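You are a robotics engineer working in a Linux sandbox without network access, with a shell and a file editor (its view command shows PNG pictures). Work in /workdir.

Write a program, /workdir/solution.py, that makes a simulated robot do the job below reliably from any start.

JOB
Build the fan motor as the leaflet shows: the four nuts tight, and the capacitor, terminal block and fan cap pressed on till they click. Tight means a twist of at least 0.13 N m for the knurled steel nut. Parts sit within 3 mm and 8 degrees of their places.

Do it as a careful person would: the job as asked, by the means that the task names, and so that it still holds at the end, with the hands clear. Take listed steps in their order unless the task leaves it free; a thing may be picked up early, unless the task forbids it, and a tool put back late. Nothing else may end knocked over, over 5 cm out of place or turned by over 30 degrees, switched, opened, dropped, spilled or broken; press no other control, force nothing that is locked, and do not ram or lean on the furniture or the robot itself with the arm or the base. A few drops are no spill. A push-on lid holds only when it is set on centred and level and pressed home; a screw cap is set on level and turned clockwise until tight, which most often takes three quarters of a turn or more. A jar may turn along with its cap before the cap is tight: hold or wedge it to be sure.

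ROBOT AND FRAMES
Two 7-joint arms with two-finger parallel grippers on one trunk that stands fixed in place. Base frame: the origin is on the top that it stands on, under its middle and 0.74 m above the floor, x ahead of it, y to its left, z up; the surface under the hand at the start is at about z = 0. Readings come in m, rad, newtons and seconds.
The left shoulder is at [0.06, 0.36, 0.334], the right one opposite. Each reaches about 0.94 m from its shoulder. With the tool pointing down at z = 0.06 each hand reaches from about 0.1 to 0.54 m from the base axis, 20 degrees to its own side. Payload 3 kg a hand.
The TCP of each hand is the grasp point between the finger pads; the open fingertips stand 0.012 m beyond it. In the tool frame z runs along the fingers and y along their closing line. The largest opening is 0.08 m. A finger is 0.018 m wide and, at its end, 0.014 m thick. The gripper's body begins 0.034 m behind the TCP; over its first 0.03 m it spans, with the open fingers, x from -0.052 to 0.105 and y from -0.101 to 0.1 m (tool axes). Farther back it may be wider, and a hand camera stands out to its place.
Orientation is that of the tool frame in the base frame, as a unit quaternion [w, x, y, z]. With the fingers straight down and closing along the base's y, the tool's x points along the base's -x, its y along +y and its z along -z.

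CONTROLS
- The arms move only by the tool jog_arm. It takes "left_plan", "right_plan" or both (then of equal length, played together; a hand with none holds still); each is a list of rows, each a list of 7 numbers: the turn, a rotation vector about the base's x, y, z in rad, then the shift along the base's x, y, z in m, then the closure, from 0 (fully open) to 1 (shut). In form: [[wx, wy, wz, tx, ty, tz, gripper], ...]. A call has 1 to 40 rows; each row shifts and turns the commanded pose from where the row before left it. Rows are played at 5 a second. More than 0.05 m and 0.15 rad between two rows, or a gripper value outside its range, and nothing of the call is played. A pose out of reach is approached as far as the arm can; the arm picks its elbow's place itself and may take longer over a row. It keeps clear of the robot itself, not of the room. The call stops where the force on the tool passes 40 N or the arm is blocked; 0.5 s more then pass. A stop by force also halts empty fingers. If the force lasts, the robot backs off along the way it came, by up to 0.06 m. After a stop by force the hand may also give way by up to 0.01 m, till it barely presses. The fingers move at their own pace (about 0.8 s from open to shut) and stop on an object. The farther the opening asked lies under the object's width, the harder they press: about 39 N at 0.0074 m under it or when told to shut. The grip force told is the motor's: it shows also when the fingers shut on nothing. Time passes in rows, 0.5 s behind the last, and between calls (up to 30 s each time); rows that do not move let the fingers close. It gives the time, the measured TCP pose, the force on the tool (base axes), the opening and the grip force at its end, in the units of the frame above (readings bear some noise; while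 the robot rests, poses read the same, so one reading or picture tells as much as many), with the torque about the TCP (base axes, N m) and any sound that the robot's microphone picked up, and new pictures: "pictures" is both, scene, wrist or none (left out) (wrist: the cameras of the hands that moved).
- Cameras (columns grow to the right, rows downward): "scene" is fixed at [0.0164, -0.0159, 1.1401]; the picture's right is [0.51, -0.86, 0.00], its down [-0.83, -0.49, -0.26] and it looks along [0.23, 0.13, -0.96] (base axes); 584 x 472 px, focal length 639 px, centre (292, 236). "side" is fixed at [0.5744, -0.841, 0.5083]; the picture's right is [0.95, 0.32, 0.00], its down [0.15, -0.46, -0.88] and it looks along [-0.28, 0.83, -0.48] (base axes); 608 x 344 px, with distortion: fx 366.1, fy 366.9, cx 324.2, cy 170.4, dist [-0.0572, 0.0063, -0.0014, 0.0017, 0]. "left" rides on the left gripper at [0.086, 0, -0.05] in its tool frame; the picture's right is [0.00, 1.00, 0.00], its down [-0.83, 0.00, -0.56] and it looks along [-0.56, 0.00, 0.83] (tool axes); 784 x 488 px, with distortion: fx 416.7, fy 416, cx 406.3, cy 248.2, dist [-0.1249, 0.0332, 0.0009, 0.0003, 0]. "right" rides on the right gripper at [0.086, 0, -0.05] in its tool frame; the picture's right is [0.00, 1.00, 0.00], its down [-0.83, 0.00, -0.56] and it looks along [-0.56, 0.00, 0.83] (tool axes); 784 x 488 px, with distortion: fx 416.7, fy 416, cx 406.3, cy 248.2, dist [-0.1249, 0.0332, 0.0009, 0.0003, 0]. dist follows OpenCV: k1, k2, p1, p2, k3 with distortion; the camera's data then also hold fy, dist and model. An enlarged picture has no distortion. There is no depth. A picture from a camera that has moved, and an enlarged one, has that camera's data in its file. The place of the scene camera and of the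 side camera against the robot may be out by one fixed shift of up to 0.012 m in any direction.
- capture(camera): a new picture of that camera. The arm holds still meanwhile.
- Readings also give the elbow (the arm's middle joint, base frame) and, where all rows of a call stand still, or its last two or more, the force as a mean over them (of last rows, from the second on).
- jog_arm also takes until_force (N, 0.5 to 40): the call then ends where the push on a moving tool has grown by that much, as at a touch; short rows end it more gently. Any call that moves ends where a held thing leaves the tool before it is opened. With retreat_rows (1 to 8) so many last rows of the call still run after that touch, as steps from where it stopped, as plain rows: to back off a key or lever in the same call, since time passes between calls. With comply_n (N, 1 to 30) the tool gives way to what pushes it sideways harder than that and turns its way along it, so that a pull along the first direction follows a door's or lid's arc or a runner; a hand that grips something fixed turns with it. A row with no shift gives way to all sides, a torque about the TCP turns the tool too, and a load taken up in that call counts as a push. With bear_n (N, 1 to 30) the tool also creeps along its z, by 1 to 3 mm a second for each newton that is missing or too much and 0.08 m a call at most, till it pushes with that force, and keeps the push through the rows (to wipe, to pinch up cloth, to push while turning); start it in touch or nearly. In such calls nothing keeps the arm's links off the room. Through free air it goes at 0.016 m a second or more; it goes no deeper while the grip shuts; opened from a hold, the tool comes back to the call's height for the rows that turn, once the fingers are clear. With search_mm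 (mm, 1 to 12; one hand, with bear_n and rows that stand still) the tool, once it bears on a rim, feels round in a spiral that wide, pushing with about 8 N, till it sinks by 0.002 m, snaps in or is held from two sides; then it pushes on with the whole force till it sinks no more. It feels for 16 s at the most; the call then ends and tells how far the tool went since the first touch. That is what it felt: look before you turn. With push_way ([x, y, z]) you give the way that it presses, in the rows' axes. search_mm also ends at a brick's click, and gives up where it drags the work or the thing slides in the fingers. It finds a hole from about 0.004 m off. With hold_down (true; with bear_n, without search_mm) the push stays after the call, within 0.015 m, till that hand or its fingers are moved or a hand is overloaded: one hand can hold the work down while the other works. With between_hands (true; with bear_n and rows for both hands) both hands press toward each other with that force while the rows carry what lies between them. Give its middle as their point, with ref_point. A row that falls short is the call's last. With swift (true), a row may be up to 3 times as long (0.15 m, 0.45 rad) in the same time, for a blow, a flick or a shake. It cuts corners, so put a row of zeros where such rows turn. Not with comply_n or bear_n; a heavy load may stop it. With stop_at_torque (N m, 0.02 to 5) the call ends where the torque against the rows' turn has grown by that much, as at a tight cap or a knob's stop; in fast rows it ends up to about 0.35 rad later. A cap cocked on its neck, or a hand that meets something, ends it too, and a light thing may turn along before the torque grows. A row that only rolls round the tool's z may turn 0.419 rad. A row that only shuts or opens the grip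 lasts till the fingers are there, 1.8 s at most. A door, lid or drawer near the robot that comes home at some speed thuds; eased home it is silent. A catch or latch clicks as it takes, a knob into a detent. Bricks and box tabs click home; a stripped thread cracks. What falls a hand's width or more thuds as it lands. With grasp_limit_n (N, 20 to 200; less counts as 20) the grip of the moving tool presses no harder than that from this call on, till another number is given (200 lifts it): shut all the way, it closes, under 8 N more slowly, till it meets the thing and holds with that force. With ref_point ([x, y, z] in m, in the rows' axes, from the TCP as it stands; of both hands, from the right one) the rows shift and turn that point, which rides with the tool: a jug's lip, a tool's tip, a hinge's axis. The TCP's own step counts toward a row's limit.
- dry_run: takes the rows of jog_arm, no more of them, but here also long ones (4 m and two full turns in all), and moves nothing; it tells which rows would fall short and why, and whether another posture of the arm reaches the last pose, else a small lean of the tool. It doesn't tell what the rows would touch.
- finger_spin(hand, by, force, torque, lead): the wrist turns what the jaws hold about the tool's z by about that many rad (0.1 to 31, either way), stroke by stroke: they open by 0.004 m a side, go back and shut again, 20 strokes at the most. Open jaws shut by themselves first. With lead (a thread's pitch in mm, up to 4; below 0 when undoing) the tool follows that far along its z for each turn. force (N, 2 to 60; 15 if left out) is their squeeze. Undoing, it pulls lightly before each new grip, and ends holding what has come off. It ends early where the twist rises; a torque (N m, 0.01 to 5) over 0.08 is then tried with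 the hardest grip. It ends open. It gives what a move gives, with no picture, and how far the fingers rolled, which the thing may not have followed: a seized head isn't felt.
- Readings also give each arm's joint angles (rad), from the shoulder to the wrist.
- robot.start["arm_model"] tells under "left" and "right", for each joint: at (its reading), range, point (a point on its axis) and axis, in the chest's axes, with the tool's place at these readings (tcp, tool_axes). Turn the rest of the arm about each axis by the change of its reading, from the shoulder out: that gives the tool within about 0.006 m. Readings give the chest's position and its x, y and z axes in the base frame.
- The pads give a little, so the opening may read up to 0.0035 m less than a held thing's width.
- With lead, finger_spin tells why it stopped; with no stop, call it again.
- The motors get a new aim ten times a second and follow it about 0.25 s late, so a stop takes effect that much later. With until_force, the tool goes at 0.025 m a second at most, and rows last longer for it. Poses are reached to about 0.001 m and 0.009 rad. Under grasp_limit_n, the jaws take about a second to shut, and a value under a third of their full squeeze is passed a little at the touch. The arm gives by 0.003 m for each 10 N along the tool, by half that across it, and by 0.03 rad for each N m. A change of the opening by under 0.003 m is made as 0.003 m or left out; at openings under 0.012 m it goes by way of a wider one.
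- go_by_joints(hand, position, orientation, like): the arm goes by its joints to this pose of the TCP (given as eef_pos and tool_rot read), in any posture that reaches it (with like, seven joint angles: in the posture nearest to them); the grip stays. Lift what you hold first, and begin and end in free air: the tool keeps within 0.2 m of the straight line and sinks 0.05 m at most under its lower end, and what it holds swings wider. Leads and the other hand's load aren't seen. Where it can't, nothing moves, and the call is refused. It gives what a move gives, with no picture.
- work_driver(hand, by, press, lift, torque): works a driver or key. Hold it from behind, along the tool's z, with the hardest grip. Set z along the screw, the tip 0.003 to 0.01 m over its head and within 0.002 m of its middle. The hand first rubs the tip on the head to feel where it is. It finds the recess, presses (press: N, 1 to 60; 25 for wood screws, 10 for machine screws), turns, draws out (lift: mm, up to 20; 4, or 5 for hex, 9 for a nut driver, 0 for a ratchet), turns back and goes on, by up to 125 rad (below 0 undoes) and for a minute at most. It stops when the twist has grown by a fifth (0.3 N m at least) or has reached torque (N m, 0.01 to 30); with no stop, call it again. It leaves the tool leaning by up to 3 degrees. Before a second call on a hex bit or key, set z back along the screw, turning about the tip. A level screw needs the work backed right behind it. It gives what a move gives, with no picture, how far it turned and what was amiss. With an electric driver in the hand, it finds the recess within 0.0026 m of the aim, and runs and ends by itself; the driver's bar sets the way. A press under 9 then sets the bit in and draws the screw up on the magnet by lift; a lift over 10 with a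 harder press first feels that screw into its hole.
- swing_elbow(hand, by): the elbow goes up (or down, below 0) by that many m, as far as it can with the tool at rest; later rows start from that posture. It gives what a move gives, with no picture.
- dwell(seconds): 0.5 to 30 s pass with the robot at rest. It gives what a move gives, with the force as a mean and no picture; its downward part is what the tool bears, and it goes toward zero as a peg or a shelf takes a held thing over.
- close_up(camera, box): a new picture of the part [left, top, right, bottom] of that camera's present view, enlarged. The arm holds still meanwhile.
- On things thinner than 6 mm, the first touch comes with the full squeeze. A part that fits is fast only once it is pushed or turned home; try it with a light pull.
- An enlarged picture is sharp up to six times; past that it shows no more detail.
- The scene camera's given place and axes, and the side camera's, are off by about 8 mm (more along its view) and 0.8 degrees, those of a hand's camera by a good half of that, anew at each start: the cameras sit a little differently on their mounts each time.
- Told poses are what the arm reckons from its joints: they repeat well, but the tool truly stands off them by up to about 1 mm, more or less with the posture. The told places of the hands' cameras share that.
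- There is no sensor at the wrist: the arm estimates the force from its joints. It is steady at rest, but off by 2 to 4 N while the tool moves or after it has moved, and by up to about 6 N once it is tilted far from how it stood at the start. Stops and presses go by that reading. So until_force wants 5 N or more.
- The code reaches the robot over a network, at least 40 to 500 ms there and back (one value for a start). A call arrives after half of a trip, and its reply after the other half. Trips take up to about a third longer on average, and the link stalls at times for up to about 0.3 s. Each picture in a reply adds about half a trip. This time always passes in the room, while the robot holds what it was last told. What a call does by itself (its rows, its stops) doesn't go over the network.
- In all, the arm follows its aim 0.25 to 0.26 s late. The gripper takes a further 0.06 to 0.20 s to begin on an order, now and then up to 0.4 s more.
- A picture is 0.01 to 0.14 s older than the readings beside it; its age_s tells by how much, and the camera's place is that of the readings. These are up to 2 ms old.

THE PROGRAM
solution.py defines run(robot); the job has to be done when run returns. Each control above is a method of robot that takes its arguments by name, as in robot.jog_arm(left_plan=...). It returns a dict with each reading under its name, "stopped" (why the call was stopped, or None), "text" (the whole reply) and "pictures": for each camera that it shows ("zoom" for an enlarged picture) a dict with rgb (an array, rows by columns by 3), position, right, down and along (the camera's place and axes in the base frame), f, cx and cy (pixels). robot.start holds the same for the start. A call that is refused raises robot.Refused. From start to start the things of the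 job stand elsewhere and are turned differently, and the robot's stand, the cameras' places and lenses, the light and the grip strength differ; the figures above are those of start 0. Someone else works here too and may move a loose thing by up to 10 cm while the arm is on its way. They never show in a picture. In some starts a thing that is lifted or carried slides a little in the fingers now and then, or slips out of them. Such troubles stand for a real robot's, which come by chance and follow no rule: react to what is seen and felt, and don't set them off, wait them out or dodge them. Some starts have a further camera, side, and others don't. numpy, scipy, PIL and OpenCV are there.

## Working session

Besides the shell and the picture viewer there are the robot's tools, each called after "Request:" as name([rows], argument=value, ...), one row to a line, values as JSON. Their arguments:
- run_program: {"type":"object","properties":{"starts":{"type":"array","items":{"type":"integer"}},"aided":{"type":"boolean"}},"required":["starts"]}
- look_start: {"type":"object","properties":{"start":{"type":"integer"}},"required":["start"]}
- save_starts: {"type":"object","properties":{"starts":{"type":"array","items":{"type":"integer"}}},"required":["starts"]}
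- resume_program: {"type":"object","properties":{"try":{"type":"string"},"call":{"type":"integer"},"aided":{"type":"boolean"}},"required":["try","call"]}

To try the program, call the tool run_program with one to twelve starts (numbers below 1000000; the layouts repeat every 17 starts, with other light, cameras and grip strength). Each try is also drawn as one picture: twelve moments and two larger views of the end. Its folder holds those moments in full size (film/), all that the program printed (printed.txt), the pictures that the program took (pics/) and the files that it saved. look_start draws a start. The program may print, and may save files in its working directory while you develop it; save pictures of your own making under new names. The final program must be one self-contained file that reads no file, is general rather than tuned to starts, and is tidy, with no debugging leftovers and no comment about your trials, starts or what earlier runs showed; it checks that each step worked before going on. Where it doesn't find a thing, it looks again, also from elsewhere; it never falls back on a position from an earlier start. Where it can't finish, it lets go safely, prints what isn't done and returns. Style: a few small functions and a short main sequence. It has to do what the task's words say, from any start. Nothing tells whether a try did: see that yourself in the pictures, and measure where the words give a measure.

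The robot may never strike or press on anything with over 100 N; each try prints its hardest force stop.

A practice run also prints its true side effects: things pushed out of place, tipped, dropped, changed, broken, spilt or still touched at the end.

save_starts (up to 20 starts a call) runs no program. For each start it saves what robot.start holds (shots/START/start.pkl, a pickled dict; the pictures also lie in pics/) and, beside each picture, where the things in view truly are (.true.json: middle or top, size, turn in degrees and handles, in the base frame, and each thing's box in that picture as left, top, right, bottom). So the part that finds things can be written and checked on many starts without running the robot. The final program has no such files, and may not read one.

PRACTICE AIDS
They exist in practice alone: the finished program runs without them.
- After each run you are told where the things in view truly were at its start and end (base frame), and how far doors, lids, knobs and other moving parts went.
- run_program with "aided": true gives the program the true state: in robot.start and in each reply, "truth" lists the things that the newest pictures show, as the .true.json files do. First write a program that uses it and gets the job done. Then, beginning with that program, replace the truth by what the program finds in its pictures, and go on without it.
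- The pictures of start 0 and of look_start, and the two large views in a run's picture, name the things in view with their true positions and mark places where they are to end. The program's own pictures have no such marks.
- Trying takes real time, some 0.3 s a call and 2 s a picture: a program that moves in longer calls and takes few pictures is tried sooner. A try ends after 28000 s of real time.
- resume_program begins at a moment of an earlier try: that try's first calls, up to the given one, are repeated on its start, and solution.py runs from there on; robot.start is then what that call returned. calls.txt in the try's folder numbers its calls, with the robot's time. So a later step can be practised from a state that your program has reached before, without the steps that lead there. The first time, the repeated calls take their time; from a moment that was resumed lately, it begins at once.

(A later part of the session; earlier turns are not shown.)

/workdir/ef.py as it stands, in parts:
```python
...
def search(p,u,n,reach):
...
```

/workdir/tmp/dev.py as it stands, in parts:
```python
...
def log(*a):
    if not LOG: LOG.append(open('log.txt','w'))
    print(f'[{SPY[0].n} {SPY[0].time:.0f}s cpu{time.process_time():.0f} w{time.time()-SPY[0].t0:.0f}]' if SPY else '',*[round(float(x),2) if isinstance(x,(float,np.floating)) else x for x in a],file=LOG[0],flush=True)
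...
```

```bash
cd /workdir; python3 - <<'E'
import re,glob,numpy as np
from collections import defaultdict
R=defaultdict(list)
for f in glob.glob('runs/029_start*/log.txt')+glob.glob('runs/026_start*/log.txt'):
    step=''
    for l in open(f):
        if ' STEP ' in l: step=l.split('STEP')[1].split()[0]
        m=re.search(r'proud (\w+) ([\d.-]+) fit ([\d.]+).*?(?:ERR\[([^]]*)\]t(\d+))?$',l.strip())
        if m: R[m[1]+(step if m[1]=='bearing' else '')].append((float(m[2]),float(m[3]),m[4] and round(-float(m[4].split()[2]),1),m[5]))
for k,v in R.items(): print(k,len(v),'lowfit',sum(x[1]<=.5 for x in v),sorted(v,key=lambda x:-x[0])[:4],'| worst true',sorted([x for x in v if x[3]],key=lambda x:-int(x[3]))[:2])
E
grep -h -E "does not go|did not click" runs/029_start*/log.txt | grep -v cap.d | cut -c1-90;  f=runs/029_start46/log.txt; n=$(grep -n "stator does not go" $f | head -1 | cut -d: -f1); sed -n "$((n-14)),$((n))p" $f | cut -c1-200
```

```text
bearing0 20 lowfit 4 [(2.34, 0.51, 3.5, '11'), (2.04, 0.54, 2.5, '11'), (0.64, 0.9, 0.4, '0'), (0.45, 0.91, 0.7, '0')] | worst true [(0.0, 0.36, 3.8, '12'), (2.34, 0.51, 3.5, '11')]
stator 18 lowfit 0 [(1.1, 0.76, 0.1, '0'), (0.21, 0.71, 1.1, '0'), (0.17, 0.82, 0.1, '0'), (0.04, 0.75, 0.2, '0')] | worst true [(0.17, 0.82, 0.1, '0'), (-0.57, 0.72, 1.0, '0')]
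rotor 18 lowfit 0 [(2.18, 0.78, 1.3, '0'), (0.21, 0.88, -0.1, '0'), (0.04, 0.87, 0.5, '0'), (-0.24, 0.89, 0.4, '0')] | worst true [(-0.38, 0.9, 0.5, '0'), (0.04, 0.87, 0.5, '0')]
sleeve 70 lowfit 2 [(1.83, 0.75, 0.5, '0'), (1.63, 0.78, 0.7, '0'), (1.47, 0.76, 0.9, '0'), (1.18, 0.72, 1.1, '0')] | worst true [(-0.6, 0.78, 0.6, '0'), (0.6, 0.7, 0.6, '0')]
shield 16 lowfit 0 [(0.87, 0.91, 0.7, '0'), (0.83, 0.9, -0.2, '0'), (0.77, 0.72, 0.2, '0'), (0.55, 0.76, 0.8, '0')] | worst true [(-0.3, 0.75, 1.4, '0'), (0.14, 0.95, 0.9, '0')]
bearing8 16 lowfit 0 [(5.84, 0.78, 5.0, '6'), (1.05, 0.92, 0.8, '0'), (0.84, 0.89, 1.1, '0'), (0.56, 0.95, 2.1, '0')] | worst true [(5.84, 0.78, 5.0, '6'), (0.07, 0.98, 1.7, '0')]
nut 63 lowfit 15 [(3.92, 0.58, 0.1, '0'), (2.88, 0.71, 0.1, '0'), (1.96, 0.77, 0.0, '0'), (1.43, 0.87, -0.1, '0')] | worst true [(-0.21, 0.82, 0.5, '0'), (-0.08, 0.82, -0.4, '0')]
fan 13 lowfit 0 [(0.33, 0.92, 0.6, '0'), (-0.02, 0.86, -0.4, '1'), (-0.04, 0.85, 0.1, '1'), (-0.06, 0.88, -0.8, '0')] | worst true [(-0.04, 0.85, 0.1, '1'), (-0.02, 0.86, -0.4, '1')]
block 7 lowfit 0 [(3.23, 0.69, None, None), (3.18, 0.62, None, None), (3.1, 0.6, None, None), (3.08, 0.55, None, None)] | worst true []
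capacitor 5 lowfit 2 [(0.0, 0.33, 5.3, '0'), (0.0, 0.48, 1.7, '0'), (-0.08, 0.75, -0.5, '0'), (-0.68, 0.83, -1.1, '0')] | worst true [(-0.76, 0.83, 0.8, '2'), (-0.68, 0.83, -1.1, '0')]
cap 4 lowfit 0 [(4.16, 0.73, -78.4, '0'), (3.78, 0.67, -78.4, '0'), (0.03, 0.82, -79.2, '0'), (-0.03, 0.85, -79.5, '0')] | worst true [(4.16, 0.73, -78.4, '0'), (3.78, 0.67, -78.4, '0')]
[350 807s cpu147 w2118] TROUBLE the nut does not go in in advance install lower
[599 1607s cpu218 w3770] TROUBLE the capacitor did not click in build advance install pres
[97 211s cpu68 w679] TROUBLE the stator does not go in in advance install lower
[88 195s cpu67 w618]   held stator gap 57.8 [   -0.16    -0.     -37.58     0.78    -1.05 -1275.88] change [ 0.   -0.54  0.   -0.   -0.   -0.  ]
[89 195s cpu68 w623]   see check_base base fit 0.81 like 0.77 clear 0.98 [  343.94    86.54    -1.09     1.25     1.49 -1576.13] d [-0.22  0.32 -1.09] ERR[-0.1  0.5 -1.1]t0
[91 198s cpu68 w632]   see check_load stator fit 0.53 like 0.38 clear 0.98 [  343.     121.51    44.91    -4.1     19.16 -1317.61] d [-0.46  0.01 -0.06] ERR[ 0.4 -0.7  2.9]t0
[91 198s cpu68 w632]   held stator gap 57.6 [   -0.16    -0.54   -37.58     0.78    -1.05 -1275.88] change [ 0.   0.1  0.  -0.  -0.  -0. ]
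[92 198s cpu68 w637]   see check_base base fit 0.61 like 0.7 clear 0.76 [  343.86    86.56    -1.15     1.17     1.55 -1576.59] d [-0.07 -0.06 -1.15] ERR[-0.1  0.5 -1.2]t0
[93 203s cpu68 w644]    > jog_arm {'until_force': 7} stopped in row 12 (left hand): 
[93 203s cpu68 w644]      at [344.  121.5  62. ] [-1.4 -3.1 -1.8] [0.14, -0.09, 0.22] gap 57.6
[94 204s cpu68 w650]      at [344.1 121.5  59.9] [-2.2 -3.9 -1.7] [-0.03, -0.11, 0.23] gap 57.6
[95 206s cpu68 w654]    > jog_arm {'until_force': 7} stopped in row 3 (left hand): 
[95 206s cpu68 w654]      at [343.9 121.5  58.4] [-0.2 -1.4 -0.7] [0.11, 0.05, 0.26] gap 57.6
[96 207s cpu68 w659]      at [343.9 121.5  58.4] [-1.4 -3.5  4.7] [0.11, 0.1, 0.24] gap 57.6
[97 211s cpu68 w679]    > jog_arm {'bear_n': 10, 'search_mm': 3} the left tool went since the first touch: [-0.0003, -0.0005, -0.0001]
[97 211s cpu68 w679]    > jog_arm {'bear_n': 10, 'search_mm': 3} stopped in row 2 (left hand): it sank and bears again, or is held from two sides; the commanded pose is now the measured one
[97 211s cpu68 w679]      at [343.6 121.   58.2] [ 0.2  0.5 -1.5] [0.05, -0.19, 0.26] gap 57.6
[97 211s cpu68 w679] TROUBLE the stator does not go in in advance install lower
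```

```bash
cd /workdir && wc -l src/*.py && cat src/a_geo.py src/b_solid.py
```

```text
  146 src/a_geo.py
  119 src/b_solid.py
  231 src/c_arm.py
  219 src/d_see.py
  106 src/e_parts.py
  149 src/f_cell.py
  234 src/g_find.py
  509 src/h_work.py
 1713 total
"""Builds the fan motor with two arms and their hand cameras. Lengths are in mm, poses are 4 x 4 matrices."""
import heapq
import itertools
from dataclasses import dataclass

import cv2
import numpy as np
from scipy.spatial import cKDTree
from scipy.spatial.distance import cdist
from scipy.spatial.transform import Rotation

inv = np.linalg.inv
norm = np.linalg.norm
UP = np.array([0.0, 0.0, 1.0])


class Trouble(Exception):
    """A step did not go as planned."""


class OutOfReach(Trouble):
    """An arm has no free way to a pose."""


# ---------------------------------------------------------------- poses

def pose(place=(0, 0, 0), turn=(0, 0, 0)):
    matrix = np.eye(4)
    matrix[:3, :3] = Rotation.from_rotvec(turn).as_matrix()
    matrix[:3, 3] = place
    return matrix


def shift(x=0.0, y=0.0, z=0.0):
    return pose((x, y, z))


def spin(x=0.0, y=0.0, z=0.0):
    return pose(turn=(x, y, z))


def apply(matrix, points):
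    return np.asarray(points) @ matrix[:3, :3].T + matrix[:3, 3]


def turn_of(matrix):
    return Rotation.from_matrix(matrix[:3, :3]).as_rotvec()


def wrap(angle):
    return (angle + np.pi) % (2 * np.pi) - np.pi


def yaws(count, first=0.0):
    return [spin(z=first + 2 * np.pi * k / count) for k in range(count)]


def about(point, turn):
    return shift(*point) @ turn @ shift(*-point)


def swing(way, goal):
    """The shortest turn that takes one direction to another."""
    axis = np.cross(way, goal)
    return pose(turn=axis * np.arctan2(norm(axis), np.dot(way, goal)) / (norm(axis) + 1e-12))


def level(frame, z):
    return shift(*frame[:2, 3], z) @ spin(z=np.arctan2(frame[1, 0], frame[0, 0]))


DOWN = spin(y=np.pi)

# ---------------------------------------------------------------- arm kinematics

SHOULDER = {"left": np.array([60, 360, 334.0]), "right": np.array([60, -360, 334.0])}
SENSE = {"left": np.array([-1, 1, -1, 1, -1, 1, -1]), "right": np.ones(7)}
LIMITS = np.array([[-2.86, -1.72, -2.86, 0.11, -2.86, -0.57, -3.64], [2.86, 1.72, 2.86, 3.03, 2.86, 3.12, 2.07]])
LINKS = np.array([[0, 0, 0], [0, 0, 0], [0, 0, 316], [82.5, 0, 0], [-82.5, 0, 384], [0, 0, 0], [-88, 0, 207]])


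def turns(axis, angles):
    return Rotation.from_rotvec(np.outer(angles, np.eye(3)[axis])).as_matrix()


def link_frames(side, joints):
    """Origin and axes of each link for many postures; the last link is the tool."""
    angles = np.atleast_2d(joints) * SENSE[side]
    place, axes, frames = SHOULDER[side], np.eye(3), []
    for i, link in enumerate(LINKS):
        place = place + axes @ link + np.zeros((len(angles), 3))
        axes = axes @ turns(1 if i % 2 else 2, angles[:, i])
        frames.append((place, axes))
    return frames


def limit_margin(joints):
    return np.minimum(joints - LIMITS[0], LIMITS[1] - joints).min(axis=-1)


def postures(side, tool, step=0.04):
    """All postures that reach a tool pose, sampled along the last joint."""
    q7 = np.tile(np.arange(*LIMITS[:, 6], step), 2) * SENSE[side][6]
    branch = np.repeat([1, -1], len(q7) // 2)
    wrist_axes = tool[:3, :3] @ turns(2, -q7)
    back = np.einsum("nji,nj->ni", wrist_axes, SHOULDER[side] - tool[:3, 3] + wrist_axes @ LINKS[6])
    upper, lower = np.hypot(82.5, 316), np.hypot(82.5, 384)
    with np.errstate(invalid="ignore"):
        q4 = np.arccos(((back ** 2).sum(1) - upper ** 2 - lower ** 2) / (2 * upper * lower))
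        q4 += np.arctan2(82.5, 316) + np.arctan2(82.5, 384)
        across = 82.5 - 82.5 * np.cos(q4) + 316 * np.sin(q4)
        along = -384 - 82.5 * np.sin(q4) - 316 * np.cos(q4)
        q6 = np.arctan2(-back[:, 0], back[:, 2]) + branch * np.arccos(along / np.hypot(back[:, 0], back[:, 2]))
    q6 = wrap(q6 - 1.3) + 1.3
    q5 = np.arctan2(-back[:, 1] / across, (np.cos(q6) * back[:, 0] + np.sin(q6) * back[:, 2]) / across)
    tail, wrist_axes = np.c_[q4, q5, q6, q7][np.isfinite(q5)], wrist_axes[np.isfinite(q5)]
    if not len(tail):
        return np.zeros((0, 7))
    r = wrist_axes @ turns(1, -tail[:, 2]) @ turns(2, -tail[:, 1]) @ turns(1, -tail[:, 0])
    found = [np.c_[np.arctan2(s * r[:, 1, 2], s * r[:, 0, 2]), s * np.arccos(r[:, 2, 2].clip(-1, 1)),
                   np.arctan2(s * r[:, 2, 1], -s * r[:, 2, 0]), tail] for s in (1, -1)]
    joints = np.vstack(found) * SENSE[side]
    return joints[limit_margin(joints) > 0]


def follow(side, joints, tool):
    """The postures that many postures turn into when the tool is jogged to a nearby pose."""
    for _ in range(4):
        frames = link_frames(side, joints)
        tip, axes = frames[-1]
        hinges = [turned[:, :, 1 if i % 2 else 2] * SENSE[side][i] for i, (_, turned) in enumerate(frames)]
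        rates = np.stack([np.c_[np.cross(hinge, tip - place) / 300, hinge]
                          for hinge, (place, _) in zip(hinges, frames)], axis=-1)
        twist = Rotation.from_matrix(tool[:3, :3] @ axes.transpose(0, 2, 1)).as_rotvec()
        error = np.c_[(tool[:3, 3] - tip) / 300, twist]
        joints = joints + (np.linalg.pinv(rates, 1e-3) @ error[..., None])[..., 0]
    return joints, norm(error, axis=1) < 0.003


def between(start, goal, pace, turn_pace=0.12):
    """Evenly spaced poses after start up to goal."""
    step, turn = goal[:3, 3] - start[:3, 3], turn_of(goal @ inv(start))
    count = int(max(1, np.ceil(norm(step) / pace), np.ceil(norm(turn) / turn_pace)))
    origin = shift(*-start[:3, 3]) @ start
    return [pose(start[:3, 3] + step * k / count, turn * k / count) @ origin for k in range(1, count + 1)]


# ---------------------------------------------------------------- solids

def spaced(low, high, step):
    return np.linspace(low, high, int(np.ceil((high - low) / step)) + 1)


def slab(start, way, low, high):
    """The stretch of start + t * way that lies between low and high."""
    with np.errstate(divide="ignore", invalid="ignore"):
        first, second = (low - start) / way, (high - start) / way
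    return np.fmin(first, second), np.fmax(first, second)


class Box:
    def __init__(self, x, y, z):
        self.low, self.high = np.array([x, y, z], float).T
        self.corners = np.array(list(itertools.product(x, y, z)), float)

    def cloud(self, step):
        grid = np.stack(np.meshgrid(*[spaced(*ends, step) for ends in zip(self.low, self.high)]), -1).reshape(-1, 3)
        return grid[((grid == self.low) | (grid == self.high)).any(axis=1)]

    def gap(self, points):
        beyond = np.maximum(self.low - points, points - self.high)
        return norm(np.maximum(beyond, 0), axis=-1) + np.minimum(beyond.max(axis=-1), 0)

    def hides(self, points, eye):
        enter, leave = slab(points, eye - points, self.low + 0.3, self.high - 0.3)
        return np.maximum(enter.max(axis=1), 0) < np.minimum(leave.min(axis=1), 1)


class Tube:
    def __init__(self, z, outer, inner=0.0, at=(0, 0)):
        self.z, self.outer, self.inner, self.at = z, outer, inner, np.array(at, float)

    def cloud(self, step):
        rims = [(self.outer, z) for z in spaced(*self.z, step)]
        rims += [(r, z) for r in spaced(self.inner, self.outer, step)[:-1] for z in self.z]
        return np.array([(*self.at + r * np.array([np.cos(a), np.sin(a)]), z) for r, z in rims
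                         for a in spaced(0, 2 * np.pi, min(1.0, step / max(r, 1)))[1:]])

    def hides(self, points, eye):
        start, way = points[:, :2] - self.at, (eye - points)[:, :2]
        enter, leave = slab(points[:, 2], eye[2] - points[:, 2], self.z[0] + 0.3, self.z[1] - 0.3)
        square = (way ** 2).sum(axis=1) + 1e-9
        nearest = -(start * way).sum(axis=1) / square
        half = np.sqrt(np.maximum(nearest ** 2 - ((start ** 2).sum(axis=1) - (self.outer - 0.3) ** 2) / square, 0))
        enter, leave = np.maximum(enter, nearest - half).clip(0, 1), np.minimum(leave, nearest + half).clip(0, 1)
        widest = np.maximum(*[norm(start + t[:, None] * way, axis=1) for t in (enter, leave)])
        return (enter < leave) & (widest > (self.inner + 0.3 if self.inner else -1))


def cloud_of(solids, step):
    return np.vstack([solid.cloud(step) for solid in solids])


def fingers(opening):
    """The fingers in the tool frame."""
    spans = [((-9, 9), 14.2, (-3, 12)), ((-10, 10), 20, (-11, -3)), ((-10.5, 10.5), 26, (-34, -11))]
    return [Box(x, sorted([s * opening / 2, s * (opening / 2 + thick)]), z) for x, thick, z in spans for s in (1, -1)]


HAND = [Box((-22, 22), (-102, 102), (-50, -34)), Box((-26, 26), (-104, 104), (-72, -50)),
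        Box((-32, 32), (-104, 104), (-127, -72)), Box((-52, -20), (-17, 17), (-82, -44)),
        Box((67, 92), (-13, 13), (-84, -47)), Box((92, 106), (-13, 13), (-84, -53)), Box((20, 70), (-6, 6), (-100, -65))]

# Balls that cover the arm: link, place in that link (of the right arm; the left one is its mirror image), radius.
BALLS = np.array(
    [(0, 0, 0, z, 62) for z in (-170, -110)] + [(0, 0, y, 0, 60) for y in (-75, 0, 75)]
    + [(1, 0, 0, z, 62) for z in (110, 180, 250)] + [(3, 0, y, 0, 58) for y in (-58, 0, 58)]
    + [(3, -82, 0, z, 58) for z in (70, 160)]
    + [(4, 0, 50, -180, 44), (4, 0, 85, -120, 34), (4, 0, 92, -65, 36), (4, 0, 80, 0, 52), (4, 0, 5, 0, 54)]
    + [(5, -88, 0, z, 50) for z in (-32, 15, 65)]
    + [(6, 0, y, -66, 40) for y in (-72, -36, 0, 36, 72)] + [(6, 80, 0, -56, 32)]
    + [(6, 0, y, -8, 22) for y in (-42, 0, 42)], float)
RADII, ELBOW_BALL, TRUNK_BALLS, ARM_BALLS = BALLS[:, 4], 9, slice(0, 5), slice(5, 21)
BULKY_BALLS, MOVING_BALLS, WRIST_BALLS = slice(5, -3), slice(5, None), slice(14, None)


def ball_places(side, joints):
    origins, axes = (np.stack(each, axis=1)[:, BALLS[:, 0].astype(int)] for each in zip(*link_frames(side, joints)))
    return origins + np.einsum("nbij,bj->nbi", axes, BALLS[:, 1:4] * [1, SENSE[side][0], 1])


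def own_gaps(places):
    """How far an arm's wrist and hand keep from its own trunk."""
    spans = norm(places[:, WRIST_BALLS, None] - places[:, None, TRUNK_BALLS], axis=-1)
    return (spans - RADII[WRIST_BALLS, None] - RADII[TRUNK_BALLS]).min(axis=(1, 2))


def arm_gaps(places, other_places):
    """How far an arm keeps from the other one."""
    spans = cdist(places.reshape(-1, 3), other_places).reshape(len(places), len(BALLS), len(BALLS))
    return (spans - (RADII[:, None] + RADII)).min(axis=(1, 2))


def column_gaps(places):
    """How far an arm keeps from the room that the robot keeps free round the columns under its shoulders."""
    x, y, z = np.moveaxis(places[:, BULKY_BALLS], -1, 0)
    beside = np.hypot(x - x.clip(-5, 52), abs(y) - 360) - 92
    return (np.hypot(beside.clip(0), (z - 140).clip(0)) - RADII[BULKY_BALLS]).min(axis=1)


def room_cloud(leaflet=None):
    """The robot's stand and the room, which is laid out round the leaflet; the tightest case while that is unknown."""
    frames = [shift(470, y) for y in (-120, 0, 120)] if leaflet is None else [level(leaflet, 0)]
    x, left, right = frames[0][0, 3], frames[0][1, 3] + 610, frames[-1][1, 3] - 660
    stand = [Tube((0, 60), 58), Box((-82, 85), (-32, 32), (88, 117))]
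    stand += [Tube((z, z + 100), 28, at=(-0.16 * (z - 60), 0)) for z in range(60, 800, 100)]
    stand += [Tube((0, 140), 92, at=(x0, y0)) for x0 in (52, -5) for y0 in (360, -360)]
    walls = [Box((x + 180, x + 180), (right - 300, left), (0, 800)), Box((-400, x + 180), (left, left), (0, 800)),
             Box((-400, x - 200), (right, right), (0, 800)), Box((x - 60, x + 180), (right, left), (585, 620)),
             Box((x + 10, x + 180), (right, left), (555, 555)),
             Box((-400, x - 90), (max(left - 90, 445), left), (435, 480))]
    board = np.array([(0.58 * z - 8, y, z) for z in spaced(0, 280, 7) for y in spaced(-218, 218, 7)])
    cloth = Box((0, 180), (-520, -240), (0, 140)).cloud(8)
    return np.vstack([cloud_of(stand, 8), cloud_of(walls, 25)] + [apply(f, np.vstack([board, cloth])) for f in frames])
```

```bash
cd /workdir && cat src/c_arm.py
```

```text
# ---------------------------------------------------------------- moving the arms

FULL_OPENING = 80
JOINT_WEIGHTS = np.array([1, 1, 1, 1, 1.8, 1, 0.4])
MOUNT = shift(86, 0, -50) @ spin(y=np.radians(-34)) @ spin(z=np.pi / 2)


class Arm:
    """One arm with its gripper and its camera."""

    def __init__(self, cell, side, reply):
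        self.cell, self.side = cell, side
        self.opening, self.load, self.heard = FULL_OPENING, None, ""
        self.path, self.aimed, self.shunned = None, None, []
        self.take_readings(reply)
        self.lens, self.parked = reply["pictures"][side], ball_places(side, self.joints)[0]
        mount = inv(self.tool) @ camera_pose(self.lens)
        self.told_mount = MOUNT if abs(mount - MOUNT).max() < 2 else mount
        self.mount_error, self.calibrated = np.eye(4), False

    def take_readings(self, reply):
        place, turn, self.joints, gap = (np.array(reply[f"{self.side}_{name}"], float)
                                         for name in ("eef_pos", "tool_rot", "joint angles", "finger_gap"))
        self.tool, self.gap = pose(1000 * place, Rotation.from_quat(np.roll(turn, -1)).as_rotvec()), 1000 * gap

    def command(self, control, **arguments):
        reply = getattr(self.cell.robot, control)(**arguments)
        self.take_readings(reply)
        self.heard += str(reply.get("heard", ""))
        if self.load and self.gap < 3:
            self.cell.lose(self.unload())
            raise Trouble("a part slipped out of the fingers")
        return reply

    def unload(self):
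        part, self.load = self.load, None
        part.frame, part.in_hand = self.tool @ part.in_hand, None
        return part

    @property
    def other(self):
        return next(arm for arm in self.cell.arms if arm is not self)

    def jog(self, steps, **options):
        """Plays (turn, shift) steps and tells why the call was stopped, if it was."""
        rows = [[*map(float, turn), *map(float, np.divide(step, 1000)), 1 - self.opening / FULL_OPENING]
                for turn, step in steps]
        return self.command("jog_arm", **{f"{self.side}_plan": rows}, **options)["stopped"]

    def stay(self, rows=1, **options):
        return self.jog([((0, 0, 0), (0, 0, 0))] * rows, **options)

    def slide(self, *goals, pace, **options):
        """Moves straight from pose to pose, pace mm a row."""
        tools = [self.tool]
        for goal in goals:
            tools += between(tools[-1], goal, pace)
        steps = [(turn_of(b @ inv(a)), b[:3, 3] - a[:3, 3]) for a, b in zip(tools, tools[1:])]
        for first in range(0, len(steps), 40):
            stopped = self.jog(steps[first:first + 40], **options)
            if stopped:
                return stopped
        return None

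    def distance(self, goal):
        return norm(self.tool[:3, 3] - goal[:3, 3])

    def move(self, *goals, pace=30):
        """Moves straight from pose to pose through free air."""
        for poses in (goals, goals[-1:]):
            stopped = self.slide(*poses, pace=pace)
            if stopped:
                raise Trouble(stopped)
            if self.distance(goals[-1]) < 4:
                return
        raise Trouble(f"the {self.side} hand fell short")

    def grip(self, opening, **options):
        self.opening = float(np.clip(opening, 0, FULL_OPENING))
        self.stay(**options)

    def body_gap(self, places):
        """How far the arm's balls keep from the robot itself."""
        return np.min([arm_gaps(places, self.other.parked) - 8, own_gaps(places), column_gaps(places)], axis=0)

    def clearance(self, joints, obstacles, whole_hand):
        """How far postures keep from the obstacles, from the table and from the robot itself."""
        places, moving = ball_places(self.side, joints), MOVING_BALLS if whole_hand else ARM_BALLS
        gaps = [(obstacles.query(places[:, moving], distance_upper_bound=90)[0] - RADII[moving]).min(axis=1),
                (places[:, moving, 2] - RADII[moving]).min(axis=1) - 6, self.body_gap(places)]
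        if whole_hand and self.load:
            tip, axes = link_frames(self.side, joints)[-1]
            load = tip[:, None] + apply(self.load.in_hand, self.load.shape.hull) @ axes.transpose(0, 2, 1)
            gaps += [obstacles.query(load, distance_upper_bound=30)[0].min(axis=1), load[..., 2].min(axis=1)]
        return np.min(gaps, axis=0)

    def way_is_free(self, start, goal, obstacles):
        joints = np.linspace(start, goal, int(abs(goal - start).max() / 0.06) + 3)
        heights = link_frames(self.side, joints)[-1][0][:, 2]
        if heights.min() < min(heights[0], heights[-1], 180) - 20:
            return False
        gaps = self.clearance(joints, obstacles, True)
        return bool(gaps.min() >= min(25, gaps[0] - 2, gaps[-1] - 2))

    def vias(self, goal, obstacles):
        """Free postures scattered round the way to the goal, half of them drawn towards an upright one."""
        random, upright = np.random.default_rng(len(self.shunned)), np.array([-0.2, 0, 2.55, 0, 0.8])
        vias = self.joints + random.uniform(-0.1, 1.1, (1600, 1)) * (goal - self.joints)
        vias[::2, 1:6] += random.uniform(0.4, 1, (800, 1)) * (upright - vias[::2, 1:6])
        vias += random.normal(size=(1600, 7)) * random.uniform(0.05, 0.6, (1600, 1))
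        vias = vias[(limit_margin(vias) > 0.1) & (link_frames(self.side, vias)[-1][0][:, 2] > 150)]
        gaps = self.clearance(vias, obstacles, True)
        costs = norm(vias - self.joints, axis=1) + norm(vias - goal, axis=1) + np.maximum(30 - gaps, 0) / 8
        return vias[gaps > 14][costs[gaps > 14][:300].argsort()]

    def route(self, goal, obstacles):
        """Postures that lead to the goal by straight lines of the joints; trees of ways grow from both ends."""
        if self.way_is_free(self.joints, goal, obstacles):
            return [goal]
        trees = [[self.joints]], [[goal]]
        for via in self.vias(goal, obstacles):
            for tree in trees:
                near = tree[:1] + sorted(tree[1:], key=lambda way: norm(way[-1] - via))[:2]
                tree += itertools.islice((way + [via] for way in near if self.way_is_free(way[-1], via, obstacles)), 1)
            forth, back = trees[0][-1], trees[1][-1]
            if forth[-1] is back[-1]:
                return forth[1:] + back[-2::-1]
        return None

    def travel(self, start, goal):
        """Goes from posture to posture in hops that are short enough to be taken straight."""
        length, tool = norm((goal - start) * JOINT_WEIGHTS), np.eye(4)
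        (tool[:3, 3],), (tool[:3, :3],) = link_frames(self.side, goal)[-1]
        if length < 1.3:
            try:
                stopped = self.command("go_by_joints", hand=self.side, position=(tool[:3, 3] / 1000).tolist(),
                                       orientation=np.roll(Rotation.from_matrix(tool[:3, :3]).as_quat(), 1).tolist(),
                                       like=goal.tolist())["stopped"]
                if stopped:
                    raise Trouble(stopped)
                return
            except self.cell.robot.Refused:
                if length < 0.2:
                    return self.move(tool)
        self.travel(start, (start + goal) / 2)
        self.travel((start + goal) / 2, goal)

    def strain(self, joints, obstacles):
        """Low for an upright, relaxed posture that keeps well away from the robot itself; endless for a barred one."""
        places, margin = ball_places(self.side, joints), limit_margin(joints)
        strain = (0.5 * abs(joints[:, 2]) + 0.5 * abs(joints[:, 4]) + (660 - places[:, ELBOW_BALL, 2]) / 500
                  + 4 * np.maximum(0.3 - margin, 0) + np.maximum(30 - self.body_gap(places), 0) ** 2 / 60)
        return np.where((margin > 0.03) & (self.clearance(joints, obstacles, False) > 6), strain, np.inf)

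    def postures_at(self, tool, obstacles):
        """A choice of postures that reach a tool pose, most of them easy ones, and their strain."""
        joints = postures(self.side, tool)
        strain = self.strain(joints, obstacles) if len(joints) else np.zeros(0)
        ranks = strain.argsort()[:np.isfinite(strain).sum()]
        chosen = np.r_[ranks[:20:2], ranks[20::len(ranks) // 20 + 1]]
        return joints[chosen], strain[chosen]

    def trace(self, joints, strain, path, obstacles):
        """Of some postures those that can be jogged along a path, as they are at its end, and their greatest strain."""
        for tool in [tool for a, b in zip(path, path[1:]) for tool in between(a, b, 40, 0.3)]:
            if len(joints):
                joints, reached = follow(self.side, joints, tool)
                strain = np.maximum(strain, self.strain(joints, obstacles))
                joints, strain = (each[reached & np.isfinite(strain)] for each in (joints, strain))
        return joints, strain

    def effort(self, joints, obstacles):
        """The cost of going to postures; those round which something has gone amiss are shunned."""
        amiss = sum(2 * np.exp(-3 * norm((joints - other) * JOINT_WEIGHTS, axis=1) ** 2) for other in self.shunned)
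        free = (limit_margin(joints) > 0.09) & (self.clearance(joints, obstacles, True) > 10)
        return np.where(free, 0.1 * norm(joints - self.joints, axis=1) + amiss, np.inf)

    def plans(self, choices, obstacles, limit=40):
        """From (cost, path) choices, yields the (cost, path, first posture) that the arm can carry out, best first.

        The paths are traced from their ends, where the arm has the least room, and a leg at a time.
        """
        traced, queue = {}, sorted((cost, k, len(path), None) for k, (cost, path) in enumerate(choices))
        while queue and queue[0][0] < limit:
            bound, k, legs, posture = heapq.heappop(queue)
            cost, path = choices[k]
            if not legs:
                yield bound, path, posture
                continue
            tool, later = path[legs - 1], path[legs:legs + 1]
            if id(tool) not in traced:
                traced[id(tool)] = (self.trace(*traced[id(later[0])], later + [tool], obstacles) if later
                                    else self.postures_at(tool, obstacles))
            joints, strain = traced[id(tool)]
            if len(joints):
                costs = cost + strain + (self.effort(joints, obstacles) if legs == 1 else 0)
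                heapq.heappush(queue, (costs.min(), k, legs - 1, joints[costs.argmin()]))

    def least_cost(self, choices, obstacles, limit=40):
        return next(self.plans(choices, obstacles, limit), [np.inf])[0]

    def reach(self, choices):
        """Goes to the first pose of the best path that can be had, and returns that path."""
        obstacles = cKDTree(self.cell.obstacles())
        for _ in range(4):
            for _, path, self.aimed in itertools.islice(self.plans(choices, obstacles), 1):
                route = self.route(self.aimed, obstacles)
                if route:
                    self.path = None
                    for start, goal in zip([self.joints, *route], route):
                        self.travel(start, goal)
                    self.path = path
                    return path
                self.shunned.append(self.aimed)
        raise OutOfReach(f"out of the {self.side} arm's reach")

    def rest(self):
        """Makes room for the other arm."""
        outward = -SENSE[self.side][0]
        choices = [(2 * (0.9 - bearing) + out / 200, [shift(*SHOULDER[self.side][:2]) @ spin(z=outward * bearing)
                                                      @ shift(out, 0, 250) @ DOWN])
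                   for bearing in spaced(-0.15, 0.9, 0.15) for out in (310, 390)]
        self.reach(choices)
        self.parked = ball_places(self.side, self.joints)[0]


def camera_pose(data):
    axes = np.c_[data["right"], data["down"], data["along"]]
    return pose(np.array(data["position"]) * 1000, Rotation.from_matrix(axes).as_rotvec())
```

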